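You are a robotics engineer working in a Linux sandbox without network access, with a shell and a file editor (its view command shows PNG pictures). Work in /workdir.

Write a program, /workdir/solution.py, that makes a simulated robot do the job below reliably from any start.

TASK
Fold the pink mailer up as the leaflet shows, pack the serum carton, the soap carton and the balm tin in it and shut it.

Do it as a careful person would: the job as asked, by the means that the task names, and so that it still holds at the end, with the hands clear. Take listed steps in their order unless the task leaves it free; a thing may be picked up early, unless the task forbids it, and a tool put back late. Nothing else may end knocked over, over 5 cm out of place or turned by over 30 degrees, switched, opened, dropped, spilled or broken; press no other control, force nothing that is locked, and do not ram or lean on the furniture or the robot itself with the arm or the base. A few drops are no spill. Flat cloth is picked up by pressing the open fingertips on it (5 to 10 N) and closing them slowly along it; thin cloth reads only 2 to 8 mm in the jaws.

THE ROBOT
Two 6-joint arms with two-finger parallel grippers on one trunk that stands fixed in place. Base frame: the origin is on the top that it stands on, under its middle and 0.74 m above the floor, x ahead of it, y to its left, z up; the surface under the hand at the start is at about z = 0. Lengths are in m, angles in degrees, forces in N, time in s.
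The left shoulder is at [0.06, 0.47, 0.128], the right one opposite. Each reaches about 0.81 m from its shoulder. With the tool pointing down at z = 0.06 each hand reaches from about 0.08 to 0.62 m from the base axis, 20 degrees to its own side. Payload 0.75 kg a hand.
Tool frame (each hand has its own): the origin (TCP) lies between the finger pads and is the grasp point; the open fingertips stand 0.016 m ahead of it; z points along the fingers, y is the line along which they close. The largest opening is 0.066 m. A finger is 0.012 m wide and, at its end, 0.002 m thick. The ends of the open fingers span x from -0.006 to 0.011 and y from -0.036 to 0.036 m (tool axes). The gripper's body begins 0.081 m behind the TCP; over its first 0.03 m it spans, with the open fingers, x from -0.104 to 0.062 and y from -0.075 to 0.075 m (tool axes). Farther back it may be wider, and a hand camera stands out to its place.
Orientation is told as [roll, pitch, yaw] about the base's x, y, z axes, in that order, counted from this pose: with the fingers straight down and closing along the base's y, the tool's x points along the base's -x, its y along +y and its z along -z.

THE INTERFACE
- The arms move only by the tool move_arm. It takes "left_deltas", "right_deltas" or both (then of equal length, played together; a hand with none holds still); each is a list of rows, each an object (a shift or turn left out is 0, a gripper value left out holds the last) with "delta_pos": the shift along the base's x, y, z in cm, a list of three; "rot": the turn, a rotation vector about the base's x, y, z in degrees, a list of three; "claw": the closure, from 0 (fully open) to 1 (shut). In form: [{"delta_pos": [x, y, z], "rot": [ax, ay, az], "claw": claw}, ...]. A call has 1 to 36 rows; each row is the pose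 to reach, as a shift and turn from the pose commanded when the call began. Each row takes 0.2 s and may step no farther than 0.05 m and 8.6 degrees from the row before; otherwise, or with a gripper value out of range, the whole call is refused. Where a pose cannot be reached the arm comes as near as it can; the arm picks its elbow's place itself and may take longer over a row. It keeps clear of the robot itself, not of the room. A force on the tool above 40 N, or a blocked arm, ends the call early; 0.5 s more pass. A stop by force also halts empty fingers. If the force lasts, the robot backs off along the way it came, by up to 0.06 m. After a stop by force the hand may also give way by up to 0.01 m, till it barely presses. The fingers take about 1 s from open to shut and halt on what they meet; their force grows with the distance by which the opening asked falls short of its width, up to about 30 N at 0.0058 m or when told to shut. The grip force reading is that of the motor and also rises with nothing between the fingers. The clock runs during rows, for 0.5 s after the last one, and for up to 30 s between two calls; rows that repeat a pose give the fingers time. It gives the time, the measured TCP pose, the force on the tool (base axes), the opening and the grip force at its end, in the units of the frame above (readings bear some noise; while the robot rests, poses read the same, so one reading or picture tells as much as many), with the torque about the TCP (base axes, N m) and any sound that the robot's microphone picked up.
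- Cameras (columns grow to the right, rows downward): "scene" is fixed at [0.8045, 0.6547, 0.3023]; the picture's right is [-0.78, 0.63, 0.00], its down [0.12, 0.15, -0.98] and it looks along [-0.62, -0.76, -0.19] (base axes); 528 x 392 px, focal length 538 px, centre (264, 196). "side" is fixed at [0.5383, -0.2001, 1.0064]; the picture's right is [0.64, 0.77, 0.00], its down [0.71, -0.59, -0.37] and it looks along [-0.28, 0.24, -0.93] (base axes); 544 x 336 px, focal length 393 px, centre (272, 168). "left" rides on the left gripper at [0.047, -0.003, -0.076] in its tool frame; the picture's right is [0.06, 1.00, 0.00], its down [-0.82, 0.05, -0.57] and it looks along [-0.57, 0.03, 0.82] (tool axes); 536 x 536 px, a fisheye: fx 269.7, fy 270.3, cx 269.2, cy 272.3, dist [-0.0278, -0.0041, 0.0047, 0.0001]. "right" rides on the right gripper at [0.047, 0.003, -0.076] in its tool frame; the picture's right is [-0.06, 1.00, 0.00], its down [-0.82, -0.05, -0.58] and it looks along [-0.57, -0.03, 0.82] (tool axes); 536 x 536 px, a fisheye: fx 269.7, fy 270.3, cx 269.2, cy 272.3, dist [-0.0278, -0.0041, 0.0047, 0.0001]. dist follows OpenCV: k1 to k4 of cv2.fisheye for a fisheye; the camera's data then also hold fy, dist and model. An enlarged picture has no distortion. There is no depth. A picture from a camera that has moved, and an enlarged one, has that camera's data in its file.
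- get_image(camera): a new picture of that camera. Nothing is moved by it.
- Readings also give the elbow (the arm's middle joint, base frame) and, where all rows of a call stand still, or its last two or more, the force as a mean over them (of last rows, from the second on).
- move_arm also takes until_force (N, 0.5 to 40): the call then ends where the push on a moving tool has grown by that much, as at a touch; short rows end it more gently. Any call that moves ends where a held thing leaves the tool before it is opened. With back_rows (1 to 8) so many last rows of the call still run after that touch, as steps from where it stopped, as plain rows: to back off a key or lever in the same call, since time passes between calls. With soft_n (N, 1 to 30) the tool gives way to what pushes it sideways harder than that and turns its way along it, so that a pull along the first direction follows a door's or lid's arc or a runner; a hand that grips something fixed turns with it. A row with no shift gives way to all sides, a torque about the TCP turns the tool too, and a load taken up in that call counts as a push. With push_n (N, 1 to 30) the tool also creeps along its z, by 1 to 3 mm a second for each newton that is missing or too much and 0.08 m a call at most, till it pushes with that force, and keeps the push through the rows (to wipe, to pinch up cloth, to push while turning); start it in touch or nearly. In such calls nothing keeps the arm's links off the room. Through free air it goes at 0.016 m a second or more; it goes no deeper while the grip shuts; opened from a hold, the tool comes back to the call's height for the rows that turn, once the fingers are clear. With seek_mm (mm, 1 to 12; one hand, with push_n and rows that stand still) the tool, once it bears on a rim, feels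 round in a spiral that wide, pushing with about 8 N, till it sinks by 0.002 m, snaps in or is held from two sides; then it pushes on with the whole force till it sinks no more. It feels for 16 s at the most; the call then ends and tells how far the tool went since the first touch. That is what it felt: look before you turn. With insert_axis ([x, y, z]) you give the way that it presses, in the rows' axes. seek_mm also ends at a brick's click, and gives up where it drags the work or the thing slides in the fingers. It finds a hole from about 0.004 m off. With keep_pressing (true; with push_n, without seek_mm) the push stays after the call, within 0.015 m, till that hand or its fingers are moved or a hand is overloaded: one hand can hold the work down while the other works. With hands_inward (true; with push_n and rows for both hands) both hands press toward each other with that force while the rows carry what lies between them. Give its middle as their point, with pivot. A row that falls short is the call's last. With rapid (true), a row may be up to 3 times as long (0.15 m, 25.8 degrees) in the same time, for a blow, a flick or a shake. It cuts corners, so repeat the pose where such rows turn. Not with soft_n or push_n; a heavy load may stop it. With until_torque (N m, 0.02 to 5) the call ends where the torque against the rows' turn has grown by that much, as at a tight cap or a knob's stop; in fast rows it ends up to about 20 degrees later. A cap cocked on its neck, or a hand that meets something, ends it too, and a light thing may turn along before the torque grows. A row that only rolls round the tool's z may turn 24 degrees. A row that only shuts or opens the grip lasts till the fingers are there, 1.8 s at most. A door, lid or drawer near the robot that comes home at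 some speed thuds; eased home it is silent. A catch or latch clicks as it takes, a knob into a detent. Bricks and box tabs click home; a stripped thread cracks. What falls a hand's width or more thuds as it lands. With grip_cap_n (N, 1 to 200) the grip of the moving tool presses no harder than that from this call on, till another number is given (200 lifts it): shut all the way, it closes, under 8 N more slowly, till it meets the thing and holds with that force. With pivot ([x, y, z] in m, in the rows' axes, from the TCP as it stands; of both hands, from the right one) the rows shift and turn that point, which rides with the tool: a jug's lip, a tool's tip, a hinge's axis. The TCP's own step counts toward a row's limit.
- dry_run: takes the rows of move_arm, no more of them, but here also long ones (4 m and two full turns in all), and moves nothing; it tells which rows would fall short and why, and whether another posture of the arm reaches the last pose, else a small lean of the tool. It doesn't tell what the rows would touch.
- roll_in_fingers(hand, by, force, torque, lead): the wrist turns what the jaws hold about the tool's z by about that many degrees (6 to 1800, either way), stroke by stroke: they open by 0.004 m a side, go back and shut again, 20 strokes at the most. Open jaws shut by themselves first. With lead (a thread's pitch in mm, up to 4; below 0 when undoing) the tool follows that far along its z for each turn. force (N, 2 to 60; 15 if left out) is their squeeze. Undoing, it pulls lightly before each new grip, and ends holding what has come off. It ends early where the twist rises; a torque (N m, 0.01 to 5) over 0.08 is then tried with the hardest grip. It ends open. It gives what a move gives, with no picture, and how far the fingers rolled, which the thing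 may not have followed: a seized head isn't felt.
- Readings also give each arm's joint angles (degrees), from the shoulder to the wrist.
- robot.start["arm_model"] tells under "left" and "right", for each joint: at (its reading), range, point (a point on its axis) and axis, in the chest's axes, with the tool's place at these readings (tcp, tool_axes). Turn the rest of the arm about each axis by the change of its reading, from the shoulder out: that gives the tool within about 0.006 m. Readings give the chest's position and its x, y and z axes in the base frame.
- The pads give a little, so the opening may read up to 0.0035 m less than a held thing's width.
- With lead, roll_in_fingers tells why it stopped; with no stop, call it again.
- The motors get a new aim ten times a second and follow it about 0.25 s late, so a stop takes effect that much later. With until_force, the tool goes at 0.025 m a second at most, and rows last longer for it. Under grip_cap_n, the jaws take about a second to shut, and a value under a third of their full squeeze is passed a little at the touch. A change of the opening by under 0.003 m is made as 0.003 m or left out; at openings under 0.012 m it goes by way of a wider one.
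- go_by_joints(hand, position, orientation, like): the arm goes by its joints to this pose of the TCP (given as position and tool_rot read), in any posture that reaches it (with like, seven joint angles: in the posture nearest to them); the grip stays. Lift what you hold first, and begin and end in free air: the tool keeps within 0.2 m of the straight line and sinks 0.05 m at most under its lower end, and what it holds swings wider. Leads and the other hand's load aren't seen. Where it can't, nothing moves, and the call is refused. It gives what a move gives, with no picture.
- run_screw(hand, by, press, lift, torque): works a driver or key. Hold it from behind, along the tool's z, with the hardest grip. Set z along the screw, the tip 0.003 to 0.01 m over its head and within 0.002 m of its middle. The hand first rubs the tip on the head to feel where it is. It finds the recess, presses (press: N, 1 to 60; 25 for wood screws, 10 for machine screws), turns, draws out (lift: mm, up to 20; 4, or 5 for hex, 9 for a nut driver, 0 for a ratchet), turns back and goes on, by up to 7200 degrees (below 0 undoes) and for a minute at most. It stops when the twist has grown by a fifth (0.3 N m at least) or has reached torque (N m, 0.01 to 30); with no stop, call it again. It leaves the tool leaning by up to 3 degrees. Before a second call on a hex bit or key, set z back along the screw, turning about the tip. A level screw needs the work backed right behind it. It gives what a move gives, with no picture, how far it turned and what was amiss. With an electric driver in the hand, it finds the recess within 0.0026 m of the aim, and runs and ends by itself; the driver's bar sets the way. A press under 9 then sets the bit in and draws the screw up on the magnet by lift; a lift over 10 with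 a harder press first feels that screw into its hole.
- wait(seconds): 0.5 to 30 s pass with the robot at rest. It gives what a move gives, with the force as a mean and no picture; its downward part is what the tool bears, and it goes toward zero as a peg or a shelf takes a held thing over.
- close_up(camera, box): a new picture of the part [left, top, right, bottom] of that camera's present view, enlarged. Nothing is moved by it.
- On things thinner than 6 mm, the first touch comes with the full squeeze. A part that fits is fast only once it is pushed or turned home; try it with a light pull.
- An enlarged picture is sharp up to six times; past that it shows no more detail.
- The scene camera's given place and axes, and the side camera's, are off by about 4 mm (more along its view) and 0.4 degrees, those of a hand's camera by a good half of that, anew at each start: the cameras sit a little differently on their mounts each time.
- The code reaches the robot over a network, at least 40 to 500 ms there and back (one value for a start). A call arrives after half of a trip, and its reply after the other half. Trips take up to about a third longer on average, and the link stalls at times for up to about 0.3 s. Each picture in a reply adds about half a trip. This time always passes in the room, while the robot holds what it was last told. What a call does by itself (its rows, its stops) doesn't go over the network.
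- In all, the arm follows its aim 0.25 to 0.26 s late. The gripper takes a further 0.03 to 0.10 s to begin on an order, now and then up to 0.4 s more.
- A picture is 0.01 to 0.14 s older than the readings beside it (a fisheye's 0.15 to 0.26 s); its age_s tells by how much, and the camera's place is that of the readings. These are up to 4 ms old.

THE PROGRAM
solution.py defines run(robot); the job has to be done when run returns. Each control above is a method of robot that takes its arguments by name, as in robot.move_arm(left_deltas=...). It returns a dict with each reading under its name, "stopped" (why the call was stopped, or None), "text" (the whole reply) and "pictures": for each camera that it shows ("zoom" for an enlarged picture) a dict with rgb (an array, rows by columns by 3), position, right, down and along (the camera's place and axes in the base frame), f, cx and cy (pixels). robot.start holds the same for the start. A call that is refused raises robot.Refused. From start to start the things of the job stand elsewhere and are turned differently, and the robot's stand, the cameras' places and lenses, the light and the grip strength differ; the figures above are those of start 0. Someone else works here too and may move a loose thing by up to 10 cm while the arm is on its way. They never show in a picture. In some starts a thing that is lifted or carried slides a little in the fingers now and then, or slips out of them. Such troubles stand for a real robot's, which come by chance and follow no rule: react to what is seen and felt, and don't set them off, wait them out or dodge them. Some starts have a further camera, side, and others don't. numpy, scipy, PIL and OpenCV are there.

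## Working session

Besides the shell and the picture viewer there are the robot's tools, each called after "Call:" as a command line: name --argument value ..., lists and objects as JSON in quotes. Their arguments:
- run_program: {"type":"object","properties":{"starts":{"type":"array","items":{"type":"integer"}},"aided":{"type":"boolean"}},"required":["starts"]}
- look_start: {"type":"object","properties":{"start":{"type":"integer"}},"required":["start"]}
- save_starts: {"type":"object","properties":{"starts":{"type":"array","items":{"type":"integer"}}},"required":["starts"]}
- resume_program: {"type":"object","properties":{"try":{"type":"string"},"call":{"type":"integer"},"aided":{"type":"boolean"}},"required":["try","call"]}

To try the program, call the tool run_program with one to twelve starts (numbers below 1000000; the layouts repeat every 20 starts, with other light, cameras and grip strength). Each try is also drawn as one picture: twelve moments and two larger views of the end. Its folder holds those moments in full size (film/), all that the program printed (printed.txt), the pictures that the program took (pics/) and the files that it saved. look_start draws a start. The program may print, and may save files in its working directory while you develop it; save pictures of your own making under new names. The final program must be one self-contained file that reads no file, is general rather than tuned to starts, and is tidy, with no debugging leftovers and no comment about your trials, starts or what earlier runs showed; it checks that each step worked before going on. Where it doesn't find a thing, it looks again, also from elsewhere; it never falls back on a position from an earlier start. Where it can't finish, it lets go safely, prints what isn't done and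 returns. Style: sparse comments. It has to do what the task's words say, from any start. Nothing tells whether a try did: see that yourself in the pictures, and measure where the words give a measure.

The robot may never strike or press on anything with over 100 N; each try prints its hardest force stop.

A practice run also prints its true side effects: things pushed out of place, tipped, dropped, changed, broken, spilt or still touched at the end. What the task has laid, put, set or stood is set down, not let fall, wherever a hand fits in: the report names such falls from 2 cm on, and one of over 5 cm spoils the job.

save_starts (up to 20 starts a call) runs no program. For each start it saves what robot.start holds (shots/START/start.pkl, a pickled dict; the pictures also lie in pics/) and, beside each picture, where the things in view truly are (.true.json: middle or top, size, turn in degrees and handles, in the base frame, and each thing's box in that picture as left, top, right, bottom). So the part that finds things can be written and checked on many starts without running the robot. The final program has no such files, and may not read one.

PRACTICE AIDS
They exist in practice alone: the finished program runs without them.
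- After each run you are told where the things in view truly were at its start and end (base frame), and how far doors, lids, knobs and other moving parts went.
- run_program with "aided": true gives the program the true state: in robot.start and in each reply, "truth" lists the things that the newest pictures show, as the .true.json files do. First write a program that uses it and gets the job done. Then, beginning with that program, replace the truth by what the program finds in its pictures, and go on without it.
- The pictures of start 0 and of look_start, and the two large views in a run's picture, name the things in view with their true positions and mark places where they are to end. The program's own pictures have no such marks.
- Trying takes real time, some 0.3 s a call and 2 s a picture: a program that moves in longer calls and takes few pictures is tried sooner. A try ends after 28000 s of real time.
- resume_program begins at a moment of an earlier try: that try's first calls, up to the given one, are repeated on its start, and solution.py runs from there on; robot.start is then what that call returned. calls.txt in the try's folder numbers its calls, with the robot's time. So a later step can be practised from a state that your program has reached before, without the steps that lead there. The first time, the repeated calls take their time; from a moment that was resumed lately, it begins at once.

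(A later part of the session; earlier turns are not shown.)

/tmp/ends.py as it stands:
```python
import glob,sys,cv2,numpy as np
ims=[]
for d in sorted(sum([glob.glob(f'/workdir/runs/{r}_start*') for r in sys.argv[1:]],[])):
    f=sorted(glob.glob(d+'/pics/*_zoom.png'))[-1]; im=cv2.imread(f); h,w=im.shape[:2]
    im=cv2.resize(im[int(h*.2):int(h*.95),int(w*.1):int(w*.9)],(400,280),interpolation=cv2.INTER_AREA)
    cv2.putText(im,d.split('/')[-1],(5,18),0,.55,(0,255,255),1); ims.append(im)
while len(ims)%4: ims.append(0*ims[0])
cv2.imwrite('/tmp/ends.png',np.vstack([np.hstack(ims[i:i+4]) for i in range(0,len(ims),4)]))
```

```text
truly, parts that move: pink mailer right front ear turns from 90 (shut) to 0 (open) degrees: -0 at the start, -78.9 to 172 on the way, 89.5 at the end; pink mailer right outer wall turns from 90 (shut) to 0 (open) degrees: -0 at the start, -0.1 to 93.8 on the way, 89.6 at the end; pink mailer front wall turns from 90 (shut) to 0 (open) degrees: 0 at the start, 0 to 161.3 on the way, 89.2 at the end; pink mailer right wall top turns from 90 (shut) to 0 (open) degrees: 0 at the start, 0 to 95 on the way, 93.6 at the end; pink mailer right inner wall turns from 90 (shut) to 0 (open) degrees: 0 at the start, 0 to 109.3 on the way, 85.7 at the end; pink mailer right back ear turns from 90 (shut) to 0 (open) degrees: 0 at the start, 0 to 172 on the way, 89.5 at the end; pink mailer back wall turns from 90 (shut) to 0 (open) degrees: -0 at the start, -0 to 92.3 on the way, 91.2 at the end; pink mailer left front ear turns from 90 (shut) to 0 (open) degrees: -0 at the start, -78.9 to 172 on the way, 89.5 at the end
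The mailer is folded, packed and shut.

start 218: the program ran to its end; ended at 899 s after 534 calls; force stops 0; side effects: none; picture: runs/084_start218/film.png
truly, at the start (base frame, m): pink mailer middle [0.272, -0.11, 0.002], turned 119.0 degrees; serum carton middle [0.202, 0.211, 0.024], turned 95.0 degrees; pink mailer inside top [0.268, -0.112, 0.003], turned 119.0 degrees; soap carton middle [0.271, 0.217, 0.02], turned 88.0 degrees; balm tin middle [0.346, 0.211, 0.02], turned 92.0 degrees; pink mailer front wall middle [0.35, -0.067, 0.002], turned to 0.0 degrees (shut 90.0, open 0.0); pink mailer left front ear middle [0.408, -0.174, 0.002], turned to -0.0 degrees (shut 90.0, open 0.0); pink mailer left outer wall middle [0.334, -0.223, 0.002], turned to -0.0 degrees (shut 90.0, open 0.0); pink mailer left wall top middle [0.351, -0.253, 0.002], turned to 0.0 degrees (shut 90.0, open 0.0); pink mailer back wall middle [0.193, -0.153, 0.002], turned to -0.0 degrees (shut 90.0, open 0.0); pink mailer right front ear middle [0.291, 0.039, 0.002], turned to -0.0 degrees (shut 90.0, open 0.0); pink mailer right outer wall middle [0.21, 0.003, 0.002], turned to -0.0 degrees (shut 90.0, open 0.0); pink mailer left back ear middle [0.253, -0.259, 0.002], turned to 0.0 degrees (shut 90.0, open 0.0); pink mailer left inner wall middle [0.367, -0.282, 0.002], turned to 0.0 degrees (shut 90.0, open 0.0); pink mailer right wall top middle [0.193, 0.033, 0.002], turned to 0.0 degrees (shut 90.0, open 0.0); pink mailer right back ear middle [0.136, -0.046, 0.002], turned to 0.0 degrees (shut 90.0, open 0.0)
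truly, at the end (base frame, m): pink mailer middle [0.241, -0.018, 0.002], turned 88.0 degrees; serum carton middle [0.233, -0.077, 0.018], turned -3.0 degrees; pink mailer inside top [0.237, -0.017, 0.003], turned 88.0 degrees; soap carton middle [0.219, -0.024, 0.014], turned -3.0 degrees; balm tin middle [0.264, 0.022, 0.014], turned 19.0 degrees; pink mailer left wall top middle [0.237, -0.113, 0.062], turned to 93.6 degrees (shut 90.0, open 0.0); pink mailer right back ear middle [0.212, 0.079, 0.03], turned to 89.5 degrees (shut 90.0, open 0.0); pink mailer right wall top middle [0.244, 0.078, 0.062], turned to 93.7 degrees (shut 90.0, open 0.0); pink mailer left outer wall middle [0.237, -0.116, 0.032], turned to 89.6 degrees (shut 90.0, open 0.0); pink mailer left front ear middle [0.27, -0.114, 0.031], turned to 89.5 degrees (shut 90.0, open 0.0); pink mailer left lid wing middle [0.237, -0.104, 0.038], turned to 92.2 degrees (shut 90.0, open 0.0); pink mailer left inner wall middle [0.237, -0.109, 0.032], turned to 85.7 degrees (shut 90.0, open 0.0); pink mailer right outer wall middle [0.244, 0.081, 0.032], turned to 89.6 degrees (shut 90.0, open 0.0); pink mailer left back ear middle [0.205, -0.111, 0.03], turned to 89.5 degrees (shut 90.0, open 0.0); pink mailer right lid wing middle [0.244, 0.068, 0.038], turned to 92.2 degrees (shut 90.0, open 0.0); pink mailer right inner wall middle [0.244, 0.074, 0.032], turned to 85.6 degrees (shut 90.0, open 0.0)
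truly, parts that move: pink mailer front wall turns from 90 (shut) to 0 (open) degrees: 0 at the start, 0 to 161.3 on the way, 89.2 at the end; pink mailer left front ear turns from 90 (shut) to 0 (open) degrees: -0 at the start, -78.9 to 172 on the way, 89.5 at the end; pink mailer left outer wall turns from 90 (shut) to 0 (open) degrees: -0 at the start, -0.1 to 91.1 on the way, 89.6 at the end; pink mailer left wall top turns from 90 (shut) to 0 (open) degrees: 0 at the start, -0.3 to 98 on the way, 93.6 at the end; pink mailer back wall turns from 90 (shut) to 0 (open) degrees: -0 at the start, -0.1 to 92.3 on the way, 91.2 at the end; pink mailer right front ear turns from 90 (shut) to 0 (open) degrees: -0 at the start, -78.9 to 172 on the way, 89.5 at the end; pink mailer right outer wall turns from 90 (shut) to 0 (open) degrees: -0 at the start, -0.1 to 94.3 on the way, 89.6 at the end; pink mailer left back ear turns from 90 (shut) to 0 (open) degrees: 0 at the start, 0 to 172 on the way, 89.5 at the end
The mailer is folded, packed and shut.
```

```bash
cd /workdir && sed -n 1,620p solution.py
```

```text
"""Folds the mailer, packs the three items in it and shuts it. Lengths are in mm, angles in degrees, forces in N."""
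import contextlib
import re
from typing import NamedTuple
import cv2
import numpy as np
from scipy import ndimage as ndi
from scipy.optimize import least_squares
from scipy.spatial.transform import Rotation

HANDS = ('left', 'right')
SIDE = {'left': 1, 'right': -1}
DOWN = np.diag([-1., 1., -1.])
UP = np.array([0., 0., 1.])


def vec(*a): return np.array(a, float)
def unit(v): return v / np.linalg.norm(v)
def sin(a): return np.sin(np.radians(a))
def cos(a): return np.cos(np.radians(a))
def atan(y, x): return np.degrees(np.arctan2(y, x))
def wrap(a): return (a + 180) % 360 - 180
def rv(v): return cv2.Rodrigues(np.radians(np.array(v, float)))[0]
def vr(R): return np.degrees(Rotation.from_matrix(R).as_rotvec())
def Rx(a): return np.array([[1, 0, 0], [0, cos(a), -sin(a)], [0, sin(a), cos(a)]])
def Ry(a): return np.array([[cos(a), 0, sin(a)], [0, 1, 0], [-sin(a), 0, cos(a)]])
def Rz(a): return np.array([[cos(a), -sin(a), 0], [sin(a), cos(a), 0], [0, 0, 1]])
def rpy(a): return Rz(a[2]) @ Ry(a[1]) @ Rx(a[0]) @ DOWN


def ori(heading, lean, spin=0):
    """Fingers leaning from straight down toward heading; with no spin they close level."""
    return Rz(heading) @ Ry(-lean) @ Rz(spin) @ DOWN


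# ---------------------------------------------------------------- arms (lengths in mm)

ELBOW = vec(59.55, 0, 300)
FORE, HAND = 300., 199.8
TIP = vec(3.5, 0, 16)   # between the fingertips, in the tool's frame
OPEN = 66.


class Stuck(Exception):
    pass


class Pose(NamedTuple):
    """A hand's state: the point between its fingertips, its axes, its opening and the force it bears on the work with."""
    at: np.ndarray
    axes: np.ndarray
    width: float = OPEN
    push: np.ndarray = np.zeros(3)

    @property
    def tool(self): return self.at - self.axes @ TIP, self.axes
    def but(self, **changes): return self._replace(**changes)
    def moved(self, by): return Pose(self.at + by, self.axes, self.width)
    def within(self, p, R): return Pose(p + R @ self.at, R @ self.axes, self.width, R @ self.push)

    def toward(self, to, t):
        return Pose(self.at + t * (to.at - self.at), rv(t * vr(to.axes @ self.axes.T)) @ self.axes,
                    self.width + t * (to.width - self.width), self.push + t * (to.push - self.push))


def divided(paths, now, step, turn):
    """Cuts the hands' paths into equally many short steps."""
    poses = {h: [] for h in paths}
    for i in range(max(map(len, paths.values()))):
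        to = {h: path[min(i, len(path) - 1)] for h, path in paths.items()}
        n = max(max(np.linalg.norm(to[h].at - now[h].at) / step, np.linalg.norm(vr(to[h].axes @ now[h].axes.T)) / turn)
                for h in paths)
        n = max(1, int(np.ceil(n - 1e-6)))
        for h in paths:
            poses[h] += [now[h].toward(to[h], k / n) for k in range(1, n + 1)]
        now = to
    return poses


def shoulder(h): return vec(60, 470 * SIDE[h], 128)


def chain(h, q):
    m, p = -SIDE[h], shoulder(h)
    R = Rz(m * q[0])
    axes = [m * UP, R[:, 1], R[:, 1]]
    R = R @ Ry(q[1])
    elbow = p + R @ ELBOW
    R = R @ Ry(q[2])
    wrist = elbow + R[:, 2] * FORE
    axes.append(m * R[:, 2])
    R = R @ Rz(m * q[3])
    axes.append(R[:, 1])
    R = R @ Ry(q[4]) @ Rz(m * q[5])
    axes.append(m * R[:, 2])
    return wrist + R[:, 2] * HAND, R, np.array([p, p, elbow, elbow, wrist, wrist]), np.array(axes)


def fk(h, q): return chain(h, q)[:2]


def ik(h, p, R):
    m, upper, bend = -SIDE[h], np.linalg.norm(ELBOW), atan(ELBOW[0], ELBOW[2])
    w = p - R[:, 2] * HAND - shoulder(h)
    a, r = atan(w[1], w[0]), np.hypot(w[0], w[1])
    e = np.degrees(np.arccos(np.clip((w @ w - upper ** 2 - FORE ** 2) / (2 * upper * FORE), -1, 1)))
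    s = atan(r, w[2]) - atan(FORE * sin(e), upper + FORE * cos(e))
    W = (Rz(a) @ Ry(s + e)).T @ R
    return vec(m * a, s - bend, e + bend, m * atan(W[1, 2], W[0, 2]),
               atan(np.hypot(W[0, 2], W[1, 2]), W[2, 2]), m * atan(W[2, 1], -W[2, 0]))


def margin(h, pose):
    """Degrees left before the pose runs into a joint limit, a stretched arm or a straight wrist."""
    q = ik(h, *pose.tool)
    return min(q[2] - 22, 170 - q[2], 66 - q[1], q[1] + 100, 122 - q[4], q[4] - 12, 168 - abs(q[5]), 150 - abs(q[3]))


def reachable(h, pose):
    """The pose itself or, high enough up, the nearest one within the arm's stretch."""
    for pull in range(0, 41 if pose.at[2] > 75 else 1, 4):
        near = pose.but(at=pose.at + pull * unit((shoulder(h) - pose.at) * [1, 1, 0]))
        if margin(h, near) > -3:
            return near
    raise Stuck('the %s hand cannot reach %s' % (h, pose.at.round()))


def droop(h, q, push=np.zeros(3)):
    """Each joint's sag under the arm's weight and its push, and half the width of its friction band."""
    p, R, P, A = chain(h, q)
    masses = [((P[1] + P[2]) / 2, .8, 2), ((P[2] + P[4]) / 2, .75, 3), (P[4] + R @ [-20, 0, 100], .8, 6)]
    load = vec(*[sum(np.cross(c - P[j], -.0098 * m * UP) @ A[j] for c, m, n in masses if j < n) for j in range(6)])
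    pushed = (np.cross(p + R @ TIP - P, push / 1000) * A).sum(1)
    return (load * [.25, .155, .195, .55, .4, .5] - pushed * [.8, .3, .35, .9, .45, 3],
            vec(.26, .2, .55, .2, .12, .35) + abs(load) * [0, .07, 0, .2, .4, 0])


class Arm:
    def __init__(self, name):
        self.name = name
        self.offset = np.zeros(6)   # true joint angles less their readings
        self.mount = np.zeros(6)    # the hand camera's shift and turn on its mount
        self.way = np.zeros(6)      # which way each joint last moved, -1 to 1
        self.trim = np.zeros(6)
        self.low = 0.               # how much lower than reckoned its fingertips are
        self.sent = self.aim = None
        self.lost = False           # after a stop, the commanded pose is known only roughly


class Rig:
    """Moves both fingertip points to true poses, making up for joint offsets, sag and friction."""

    def __init__(self, robot):
        self.robot, self.reply = robot, robot.start
        self.arms = {h: Arm(h) for h in HANDS}
        self.carrying, self.heard = False, 0
        self.scene_fix = np.zeros(6)    # how the scene camera sits on its mount
        for h in HANDS:
            self.resync(h)

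    def call(self, name, **args):
        try:
            reply = getattr(self.robot, name)(**args)
        except self.robot.Refused as refusal:
            self.give_up(str(refusal))
        if 'left_position' in reply:
            self.reply = reply
        self.heard += reply['text'].count('click')
        return reply

    def read(self, h):
        return 1000 * vec(*self.reply[h + '_position']), rpy(self.reply[h + '_tool_rot'])

    def joints(self, h): return ik(h, *self.read(h))
    def width(self, h): return 1000 * self.reply[h + '_grip_width']
    def force(self, h): return vec(*self.reply[h + '_wrist_force'])

    def pose(self, h):
        p, R = fk(h, self.joints(h) + self.arms[h].offset)
        return Pose(p + R @ TIP - self.arms[h].low * UP, R, self.width(h))

    def wanted(self, h, to): return ik(h, *to.moved(self.arms[h].low * UP).tool) - self.arms[h].offset

    def halted(self, h, width):
        """After a stop, the commanded pose is the measured one raised by most of the arm's sag."""
        q = self.joints(h)
        return Pose(*fk(h, q - .8 * droop(h, q)[0]), width)

    def resync(self, h):
        arm = self.arms[h]
        width = arm.aim.width if arm.aim else OPEN
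        arm.sent, arm.aim, arm.trim = self.halted(h, width), self.pose(h).but(width=width), np.zeros(6)

    def give_up(self, why):
        for h, arm in self.arms.items():
            self.resync(h)
            arm.lost = True
        raise Stuck(why)

    def jump(self, h, to):
        """Goes through free air by the joints, which also makes the commanded pose known."""
        arm = self.arms[h]
        at, turn = fk(h, self.wanted(h, to))
        angles = Rotation.from_matrix(turn @ DOWN).as_euler('xyz', degrees=True)
        self.call('go_by_joints', hand=h, position=(at / 1000).tolist(), orientation=angles.tolist())
        arm.sent, arm.aim = Pose(at, turn, arm.aim.width), Pose(to.at, to.axes, arm.aim.width)
        arm.trim, arm.lost = np.zeros(6), False

    def send(self, rows, **options):
        """Plays the commanded poses; goes on where card merely slipped from between the fingers."""
        while rows:
            rows = divided(rows, {h: self.arms[h].sent for h in rows}, 48, 8.4)
            deltas, done = {}, min(36, *map(len, rows.values()))
            for h, poses in rows.items():
                p0, R0 = self.arms[h].sent[:2]
                deltas[h + '_deltas'] = [{'delta_pos': ((to.at - p0) / 10).tolist(), 'rot': vr(to.axes @ R0.T).tolist(),
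                                          'claw': float(np.clip(1 - to.width / OPEN, 0, 1))} for to in poses[:done]]
                self.arms[h].sent = poses[done - 1]
            reply = self.call('move_arm', **deltas, **options)
            if reply['stopped'] or re.search('measured one|out of reach', reply['text']):
                slipped = re.search(r'row (\d+) .*left the tool', reply['stopped'] or '')
                if self.carrying or not slipped:
                    self.give_up(reply['stopped'] or 'a hand fell short of its aim')
                count, done = max(map(len, rows.values())), max(min(int(slipped[1]), done) - 1, 0)
                for h, arm in self.arms.items():
                    rows.setdefault(h, [arm.sent] * count)
                    arm.sent, arm.lost = self.halted(h, rows[h][done].width), True
            rows = {h: poses[done:] for h, poses in rows.items() if poses[done:]}

    def go(self, step=25., turn=6., hold=0, lead=.9, **paths):
        """The hands pass the poses of their paths together; lead is the share of the joints' friction made up for."""
        rows, steps = {}, divided(paths, {h: self.arms[h].aim for h in paths}, step, turn)
        for h, poses in {h: [reachable(h, to) for to in poses] for h, poses in steps.items()}.items():
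            arm, last, rows[h] = self.arms[h], self.joints(h), []
            still = all(np.allclose(to.at, arm.aim.at) and np.allclose(to.axes, arm.aim.axes) for to in poses)
            for to in poses:
                q = self.wanted(h, to)
                if not still:
                    arm.way, last = np.clip(arm.way + (q - last) / .12, -1, 1), q
                rows[h].append(self.command(h, to, lead))
            rows[h] += rows[h][-1:] * hold
            arm.aim = poses[-1]
        self.send(rows)

    def command(self, h, to, lead=.9):
        arm, q = self.arms[h], self.wanted(h, to)
        sag, band = droop(h, q, to.push)
        return Pose(*fk(h, q - sag + arm.way * band * lead + arm.trim), to.width)

    def travel(self, step=35., hold=0, **paths):
        """Like go, but the hands turn the way round that their joints allow."""
        for h in paths:
            if self.arms[h].lost:
                self.jump(h, reachable(h, self.pose(h).moved(10 * UP)))
        fine, now = {h: [] for h in paths}, {h: self.arms[h].aim for h in paths}
        for i in range(max(map(len, paths.values()))):
            to = {h: path[min(i, len(path) - 1)] for h, path in paths.items()}
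            ends = {h: [ik(h, *pose.tool) for pose in (now[h], to[h])] for h in paths}
            n = max(max(np.linalg.norm(to[h].at - now[h].at) / step, abs(b - a).max() / 7) for h, (a, b) in ends.items())
            for h, (a, b) in ends.items():
                for t in np.linspace(0, 1, int(n) + 2)[1:]:
                    pose = now[h].toward(to[h], t)
                    fine[h].append(pose.but(axes=fk(h, a + t * (b - a))[1]) if abs(a - b)[[3, 5]].max() > 60 else pose)
            now = to
        for h in paths:
            self.arms[h].trim = np.zeros(6)
        self.go(step=45, turn=8, hold=hold, **fine)

    def limit_grip(self, h, force=200): self.send({h: [self.arms[h].sent] * 2}, grip_cap_n=force)
    def miss(self, h): return self.pose(h).at - self.arms[h].aim.at

    def settle(self, *hands, tolerance=.8, tries=3):
        """Works the last few millimetres off in free air."""
        for _ in range(tries):
            rows = {}
            for h in hands:
                arm = self.arms[h]
                if np.linalg.norm(self.miss(h)) > tolerance:
                    error = self.wanted(h, arm.aim) - self.joints(h)
                    error[abs(error) < [.04, .04, .05, .15, .1, .5]] = 0
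                    onward = error * arm.way > .8 * abs(error)
                    arm.trim = np.clip(arm.trim + error * np.where(onward, 1, .4), -1, 1)
                    arm.way = np.where(error != 0, np.sign(error), arm.way)
                    rows[h] = [self.command(h, arm.aim)]
            if rows:
                self.send(rows)

    def camera(self, picture, name):
        """The picture with its camera's calibrated place in mm, and how far off that may still be."""
        axes = Rotation.from_matrix(np.c_[picture['right'], picture['down'], picture['along']]).as_matrix()
        view = dict(picture, name=name, position=1000 * picture['position'], axes=axes, doubt=np.repeat([.7, .15], 3))
        if name not in HANDS:
            return dict(shifted(view, self.scene_fix), doubt=np.repeat([1, .12], 3))
        p, R = self.read(name)
        view['joints'] = self.joints(name)
        view['seat'] = R.T @ (view['position'] - p), R.T @ axes
        view['position'], view['axes'] = seated(view, self.arms[name].offset, self.arms[name].mount)
        return view

    def look(self, name):
        return develop(self.camera(self.call('get_image', camera=name)['pictures'][name], name))

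    def zoom(self, centre, half):
        """The scene camera's enlarged picture of what lies this far round a point."""
        view = self.camera(self.robot.start['pictures']['scene'], 'scene')
        size = vec(*view['rgb'].shape[1::-1])
        reach = size * np.clip(half * view['f'] / ((centre - view['position']) @ view['axes'][:, 2]) / size[1], 1 / 12, 1 / 2)
        middle = np.clip(project(view, centre), reach, size - reach)
        reply = self.call('close_up', camera='scene', box=[*map(float, middle - reach), *map(float, middle + reach)])
        return develop(self.camera(reply['pictures']['zoom'], 'scene'))


def seated(view, offset, mount):
    p, R = fk(view['name'], view['joints'] + offset)
    return p + R @ (view['seat'][0] + mount[:3]), R @ rv(mount[3:]) @ view['seat'][1]


# ---------------------------------------------------------------- the mailer
# Its frame: the middle of its floor, u toward the front wall, v to the left of that, z up.

CARD = 3.


def both_sides(points): return vec(*points, *[(u, -v) for u, v in points[::-1]])


def blank():
    """Panels by name: (parent, hinge point, hinge axis, outline on the flat blank). The floor can tip up about the back crease."""
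    ear = vec((62.3, 94.5), (62.3, 146.3), (66.3, 150.3), (102.4, 150.3), (115.6, 125.8), (118.2, 94.5))
    wing = vec((-122.8, 87.8), (-123.6, 94.6), (-126.4, 102.6), (-133.2, 112.6), (-142, 120.6), (-154, 128.6),
               (-171.6, 138.8), (-209.6, 138.8), (-227.2, 87.8))
    inner = both_sides([(165.5, 56.4), (225.2, 53.6), (225.2, 42.4), (228, 40.6), (228, 21.8), (225.2, 20)])[:, ::-1]
    panels = {
        'floor': (None, (-59, 0), (0, -1), both_sides([(59, 98), (-59, 98)])),
        'front': ('floor', (59, 0), (0, -1), both_sides([(109.6, 2), (114.5, 9), (120.3, 10.7), (120.3, 95), (59, 95)])),
        'back': (None, (-59, 0), (0, 1), both_sides([(-59, 95), (-119.7, 95)])),
        'lid': ('back', (-119.7, 0), (0, 1), both_sides([(-119.7, 87.8), (-234, 87.8)])),
        'tuck': ('lid', (-234, 0), (0, 1),
                 both_sides([(-234, 82.4), (-269, 82.4), (-277, 81), (-283.3, 76.5), (-287.7, 70), (-289.2, 62)]))}
    for s in (1, -1):
        panels['front ear', s] = 'front', (0, 94.5 * s), (s, 0), ear * [1, s]
        panels['back ear', s] = 'back', (0, 94.5 * s), (s, 0), ear * [-1, s]
        panels['outer', s] = 'floor', (0, 98 * s), (s, 0), both_sides([(98 * s, 60.4), (159.5 * s, 60.4)])[:, ::-1]
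        panels['top', s] = ('outer', s), (0, 159.5 * s), (s, 0), both_sides([(159.5 * s, 56.6), (165.5 * s, 56.4)])[:, ::-1]
        panels['inner', s] = ('top', s), (0, 165.5 * s), (s, 0), inner * [1, s]
        panels['wing', s] = 'lid', (0, 87.8 * s), (s, 0), wing * [1, s]
    return panels


PANELS = blank()
HINGES = {name: (vec(*point, CARD / 2), vec(*axis, 0)) for name, (_, point, axis, _) in PANELS.items()}


def placed(place):
    """The mailer's frame from (x, y, heading)."""
    return vec(place[0], place[1], 0), Rz(place[2])


def frames(angles, base=(np.zeros(3), np.eye(3))):
    out = {None: base}
    for name, (parent, *_) in PANELS.items():
        (p, R), (hinge, axis) = out[parent], HINGES[name]
        turn = rv(axis * angles.get(name, 0.))
        out[name] = p + R @ (hinge - turn @ hinge), R @ turn
    return out


# ---------------------------------------------------------------- seeing

def project(view, points):
    x, y, z = np.moveaxis((points - view['position']) @ view['axes'], -1, 0)
    if view.get('model') == 'fisheye':
        r = np.hypot(x, y) + 1e-9
        t = np.arctan2(r, z)
        s = t * np.polyval([*view['dist'][::-1], 1], t * t) / r
    else:
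        s = 1 / np.maximum(z, 1.)
    return np.stack([view['cx'] + view['f'] * x * s, view['cy'] + view.get('fy', view['f']) * y * s], -1)


def rays(view, pixels):
    x, y = (pixels[..., 0] - view['cx']) / view['f'], (pixels[..., 1] - view['cy']) / view.get('fy', view['f'])
    z = np.ones_like(x)
    if view.get('model') == 'fisheye':
        t = r = np.hypot(x, y) + 1e-9
        for _ in range(5):
            t = r / np.polyval([*view['dist'][::-1], 1], t * t)
        x, y, z = x / r * np.sin(t), y / r * np.sin(t), np.cos(t)
    d = np.stack([x, y, z], -1) @ view['axes'].T
    return d / np.linalg.norm(d, axis=-1, keepdims=True)


def sample(image, pixels, outside=np.nan):
    return ndi.map_coordinates(image, [pixels[..., 1] - .5, pixels[..., 0] - .5], order=1, cval=outside)


def shifted(view, change):
    return dict(view, position=view['position'] + change[:3], axes=rv(change[3:6]) @ view['axes'])


def develop(view):
    """Adds maps of brightness (1 on the table), of tint, and of pinkness (0 on grey, 1 on the mailer)."""
    rgb = cv2.GaussianBlur(view['rgb'].astype(np.float32), (0, 0), .7) + 6
    red, blue, light = np.log(rgb[..., 0] / rgb[..., 1]), np.log(rgb[..., 2] / rgb[..., 1]), rgb.mean(2)
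    lit = light > .6 * np.percentile(light, 85)
    grey = lit & (red < np.percentile(red[lit], 5) + .2)
    red, blue = red - np.median(red[grey]), blue - np.median(blue[grey])
    pink = np.clip((red + 2 * np.minimum(blue, 0) + 3 * np.minimum(red - blue, 0)) / .4, 0, 1.3)
    return dict(view, light=light / np.percentile(light[lit], 60), tint=(red, blue), pink=pink)


def flat_blank(scale):
    mask = np.zeros((int(640 * scale),) * 2, np.float32)
    for *_, outline in PANELS.values():
        cv2.fillPoly(mask, [np.round(((outline[:, ::-1] + 320) * scale - .5) * 16).astype(np.int32)], 1, shift=4)
    return mask


def rim_points():
    mask, points, normals = flat_blank(2), [], []
    def solid(p): return mask[int((p[0] + 320) * 2), int((p[1] + 320) * 2)] > 0
    for *_, outline in PANELS.values():
        for a, b in zip(outline, np.roll(outline, -1, 0)):
            along = unit(b - a)
            for s in np.arange(3, np.linalg.norm(b - a) - 2, 5):
                for n in (along[::-1] * [1, -1], along[::-1] * [-1, 1]):
                    p = a + s * along
                    if solid(p - 1.5 * n) and not solid(p + 1.5 * n) and not solid(p + 7 * n):
                        points.append((*p, CARD))
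                        normals.append((*n, 0))
    return vec(*points), vec(*normals)


RIM, RIM_NORMALS = rim_points()


def spot_blank(views):
    """Slides the blank's shape over the table as the views show it; gives its place and how much of it is seen."""
    cell = 5
    x, y = np.meshgrid(np.arange(-250, 800, cell), np.arange(-700, 700, cell), indexing='ij')
    table = np.stack([x + cell / 2, y + cell / 2, 0 * x + CARD], -1)
    votes = np.zeros(x.shape, np.float32)
    for view in views:
        at = project(view, table)
        pink, light = sample(view['pink'], at, 0), sample(view['light'], at, 0)
        votes += np.where(light < .35, 0, np.where(pink > .5, 1, np.where(light > .6, -1, 0))) * (x > -30)
    shape, best = flat_blank(1 / cell), (-np.inf, None)
    shape -= .5 * (cv2.dilate(shape, np.ones((9, 9))) - shape)
    for heading in range(-180, 180, 3):
        turned = cv2.warpAffine(shape, cv2.getRotationMatrix2D((63.5, 63.5), heading, 1), shape.shape)
        score = cv2.matchTemplate(votes, turned, cv2.TM_CCORR)
        i, j = np.unravel_index(score.argmax(), score.shape)
        if score[i, j] > best[0]:
            best = score[i, j], vec(x[i, j] + 320, y[i, j] + 320, heading)
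    return best[1], best[0] / shape.clip(0).sum()


def fit_view(view, place, reach=(26, 18, 12, 7, 4, 3)):
    """Finds where the camera stands relative to the flat blank, from the blank's rim."""
    p, R = placed(place)
    points, outward = p + RIM @ R.T, RIM_NORMALS @ R.T
    change, rows = np.zeros(6), np.arange(len(points))
    for wide in reach:
        now = shifted(view, change)
        at = project(now, points)
        normal = (project(now, points + np.cross(outward, UP)) - at)[:, ::-1] * [1, -1]
        normal *= np.sign(((project(now, points + outward) - at) * normal).sum(1, keepdims=True))
        normal /= np.linalg.norm(normal, axis=1, keepdims=True) + 1e-9
        steps = np.arange(-wide - 3, wide + 3.01, .5)
        line = at[:, None] + normal[:, None] * steps[:, None]
        pink, light = sample(view['pink'], line), sample(view['light'], line, 0)
        drop = np.nan_to_num((pink * light.clip(0, .5) * 2)[:, :-4] - (pink * light.clip(0, .5) * 2)[:, 4:])
        k = drop[:, 4:-4].argmax(1) + 4
        a, b, c = drop[rows, k - 1], drop[rows, k], drop[rows, k + 1]
        good = (b > .22) & (light[rows, k + 8] > .55 * light[rows, k - 4]) & (light[rows, k - 4] > .3)
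        if good.sum() < 30:
            return None
        target = at + normal * (steps[k + 2] + np.clip(.25 * (a - c) / np.minimum(a - 2 * b + c, -1e-6), -.5, .5))[:, None]
        fit = least_squares(lambda x: np.r_[((project(shifted(view, x), points[good]) - target[good]) * normal[good]).sum(1),
                                            x[:3] / 60, x[3:] / 10], change, loss='cauchy', f_scale=wide / 6)
        change = fit.x
    close = abs(fit.fun[:-6]) < .8
    if close.sum() < 45 or close.mean() < .6:
        return None
    found = shifted(view, change)
    spread = np.linalg.inv(fit.jac.T @ fit.jac) * .7 ** 2 + np.diag([.4] * 3 + [.08] * 3) ** 2
    return dict(view=view, position=R.T @ (found['position'] - p), axes=R.T @ found['axes'],
                weight=np.linalg.inv(np.linalg.cholesky(spread)))


def solve_offsets(sights, place):
    """The mailer's place, and each arm's joint offsets and camera seat, that best explain the sights."""
    prior = np.tile([2, 1.5, 2, 4, 3, 2] + [2] * 3 + [.25] * 3, 2)

    def errors(x):
        (p, R), out = placed(x[:3]), [x[3:] / prior]
        for sight in sights:
            view = sight['view']
            own = x[3:].reshape(2, 12)[HANDS.index(view['name'])]
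            at, axes = seated(view, own[:6], own[6:])
            out.append(sight['weight'] @ np.r_[p + R @ sight['position'] - at, vr(R @ sight['axes'] @ axes.T)])
        return np.concatenate(out)
    fit = least_squares(errors, np.r_[place, np.zeros(24)], loss='soft_l1', f_scale=2)
    return fit.x[:3], fit.x[3:].reshape(2, 12), np.sqrt(np.mean(fit.fun ** 2))


NAMES = list(PANELS)


def panel_map():
    labels = np.full((1280, 1280), -1, np.int16)
    for k, (*_, outline) in enumerate(PANELS.values()):
        cv2.fillPoly(labels, [np.round(((outline[:, ::-1] + 320) * 2 - .5) * 16).astype(np.int32)], k, shift=4)
    return labels


LABELS = panel_map()


def panel_at(points):
    i = np.clip((points + 320) * 2, 0, 1279).astype(int)
    return LABELS[i[..., 0], i[..., 1]]


def edge_points():
    """Points along the panels' outlines: panel, panel across the crease (or -1), place and outward normal."""
    rows = []
    for k, (*_, outline) in enumerate(PANELS.values()):
        for a, b in zip(outline, np.roll(outline, -1, 0)):
            count, out = round(np.linalg.norm(b - a) / 6), unit(b - a)[::-1] * [1, -1]
            for t in (np.arange(count) + .5) / max(count, 1):
                p = a + t * (b - a)
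                n = -out if panel_at(p + 1.2 * out) == k else out
                rows.append((k, panel_at(p + .8 * n), *p, 0, *n, 0))
    rows = vec(*rows)
    return rows[:, 0].astype(int), rows[:, 1].astype(int), rows[:, 2:5], rows[:, 5:]


EDGE_PANEL, EDGE_NEXT, EDGE_AT, EDGE_OUT = edge_points()


def carried(*names):
    """Which panels swing with these creases."""
    moved = set(names)
    for name, (parent, *_) in PANELS.items():
        if parent in moved:
            moved.add(name)
    return np.array([name in moved for name in NAMES])


class Shape:
    """The mailer at a place, with its creases at given angles."""

    def __init__(self, place, angles):
        self.place, self.angles = place, angles
        self.frames = frames(angles, placed(place))
        self.P, self.R = (np.array([self.frames[name][i] for name in NAMES]) for i in (0, 1))

    def nearest(self, eye, points):
        """How far along each sight line the first panel lies, with the given point at 1."""
        start, way = np.einsum('kji,kj->ki', self.R, eye - self.P)[:, None], (points - eye) @ self.R
        t = (CARD / 2 - start[..., 2]) / (way[..., 2] + 1e-9)
        hit = panel_at(start[..., :2] + t[..., None] * way[..., :2]) == np.arange(len(NAMES))[:, None]
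        return np.where(hit & (t > 0), t, np.inf).min(0)

    def edges(self, view, panels):
        """Those edges of the panels that the view should show."""
        eye, pick = view['position'], panels[EDGE_PANEL]
        k, beyond = EDGE_PANEL[pick], EDGE_NEXT[pick]
        R, face = self.R[k], self.R[k, :, 2]
        out = np.einsum('nij,nj->ni', R, EDGE_OUT[pick])
        points = self.P[k] + np.einsum('nij,nj->ni', R, EDGE_AT[pick] + CARD / 2 * UP)
        sight = (points - eye) / np.linalg.norm(points - eye, axis=1, keepdims=True)
        facing = -(face * sight).sum(1)
        bend = np.where(beyond < 0, 0, atan(-(self.R[beyond, :, 2] * out).sum(1), (self.R[beyond, :, 2] * face).sum(1)))
        points += np.sign(facing)[:, None] * CARD / 2 * (face - out * np.clip(bend / 90, -1, 1)[:, None])
        along = np.cross(face, out)
        aside = np.cross(along, sight)
        aside *= np.sign((aside * out).sum(1, keepdims=True)) / np.linalg.norm(aside, axis=1, keepdims=True)
        at = project(view, points)
        normal = (project(view, points + along) - at)[:, ::-1] * [1, -1]
        normal *= np.sign(((project(view, points + aside) - at) * normal).sum(1, keepdims=True))
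        normal /= np.linalg.norm(normal, axis=1, keepdims=True) + 1e-9
        seen = ((self.nearest(eye, points - 2 * aside) > 1 - 1 / np.linalg.norm(points - eye, axis=1)) & (abs(facing) > .08)
                & ((beyond < 0) | (abs(bend) > 30)) & (sample(view['light'], at - 3 * normal, 0) > .2))
        rim = np.isinf(self.nearest(eye, points + 5 * aside))
        return dict(panel=k[seen], points=points[seen], aside=aside[seen], at=at[seen], normal=normal[seen], rim=rim[seen])


def edge_strength(view, edges, reach):
    """Along each edge's normal, how much the picture looks like that edge; NaN where something dark hides it."""
    steps = np.arange(-reach - 2.5, reach + 2.51, .5)
    line = edges['at'][:, None] + edges['normal'][:, None] * steps[:, None]
    pink, light = sample(view['pink'], line).clip(0, 1), sample(view['light'], line)
    inside, outside = np.s_[:, 2:-8], np.s_[:, 8:-2]
    drop, shade = pink[inside] - pink[outside], abs(np.log(light[inside] / light[outside]))
    strength = np.where(edges['rim'][:, None], 1.6 * drop, np.maximum(2.2 * drop, 3 * shade + abs(drop)) * (pink[inside] > .5))
    dark = (light < .33) & (pink < .8) | (light < .16)
    return steps[5:-5], np.where(dark[:, :-10] | dark[:, 10:] & (light[:, 10:] < .28), np.nan, strength)


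def agreement(shape, views, panels):
    total = 0.
    for view in views:
        edges = shape.edges(view, panels)
        strength = edge_strength(view, edges, 1.5)[1]
        clear = ~np.isnan(strength).any(1)
        total += (strength[clear].max(1, initial=0).clip(0, 1) - np.where(edges['rim'], .5, .4)[clear]).sum()
    return total


def search_place(shape, views, panels, reach, turn, step):
    """The place nearby at which the most of the outline has pink inside it and none outside."""
    shifts = np.stack(np.meshgrid(*[np.arange(-reach, reach + 1, step)] * 2, [0]), -1).reshape(-1, 1, 3)
    turns, centre = np.arange(-turn, turn + .1, step / 2), placed(shape.place)[0]
    score = -1e-4 * (abs(turns)[:, None] + abs(shifts).sum((1, 2)))
    for view in views:
        edges = shape.edges(dict(view, light=np.ones_like(view['light'])), panels)
        votes = np.where(view['light'] < .3, 0, view['pink'].clip(.2, .7) * 4 - 1.8)
        for sign in (1, -1):
```

```bash
cd /workdir && python3 /tmp/ends.py 084 && for r in 083_start190 084_start201 083_start182 084_start198; do echo == $r; cat runs/$r/printed.txt; grep -nE "stopped|left the tool|limit" runs/$r/calls.txt | cut -c1-260 | head; done; head -c 900 runs/084_start201/calls.txt
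```

```text
== 083_start190
Starting a step anew, as the soap carton is not between the fingers
The mailer is folded, packed and shut.
== 084_start201
Starting a step anew, as stopped in row 6 (left hand): the held thing left the tool; the commanded pose is now the measured one
The mailer is folded, packed and shut.
== 083_start182
Starting a step anew, as stopped in row 8 (left hand): the force on the tool passed its limit at 40 N (the readings are from after the stop); the commanded pose is now the measured one
The mailer is folded, packed and shut.
== 084_start198
Starting a step anew, as stopped in row 9 (left hand): the force on the tool passed its limit at 40 N (the readings are from after the stop); the commanded pose is now the measured one
The mailer is folded, packed and shut.
1 2.1 s go_by_joints
2 4.6 s go_by_joints
3 4.9 s get_image
4 8.2 s move_arm
5 8.5 s get_image
6 12.1 s move_arm
7 12.4 s get_image
8 17.0 s move_arm
9 17.4 s get_image
10 23.8 s move_arm
11 24.1 s get_image
12 28.4 s move_arm
13 28.8 s get_image
14 32.3 s move_arm
15 32.6 s get_image
16 40.8 s move_arm
17 41.2 s get_image
18 45.8 s move_arm
19 46.1 s get_image
20 50.5 s move_arm
21 54.8 s move_arm
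22 55.1 s get_image
23 58.5 s move_arm
24 58.9 s get_image
25 64.6 s move_arm
26 64.9 s get_image
27 71.0 s move_arm
28 71.4 s get_image
29 76.8 s move_arm
30 77.1 s get_image
31 81.2 s move_arm
32 81.5 s get_image
33 89.5 s move_arm
34 89.8 s get_image
35 94.6 s move_arm
36 95.0 s close_up
37 98.4 s move_arm
38 98.8 s get_image
39 99.3 s close_up
40 103.0 s move_arm
41 105.3 s move_arm
42 106.3 s move_arm
43 107.4 s move_arm
44 109.2 s move_arm
45 110.3 s move_arm
46 111.7 s move_arm
47 114.0
```

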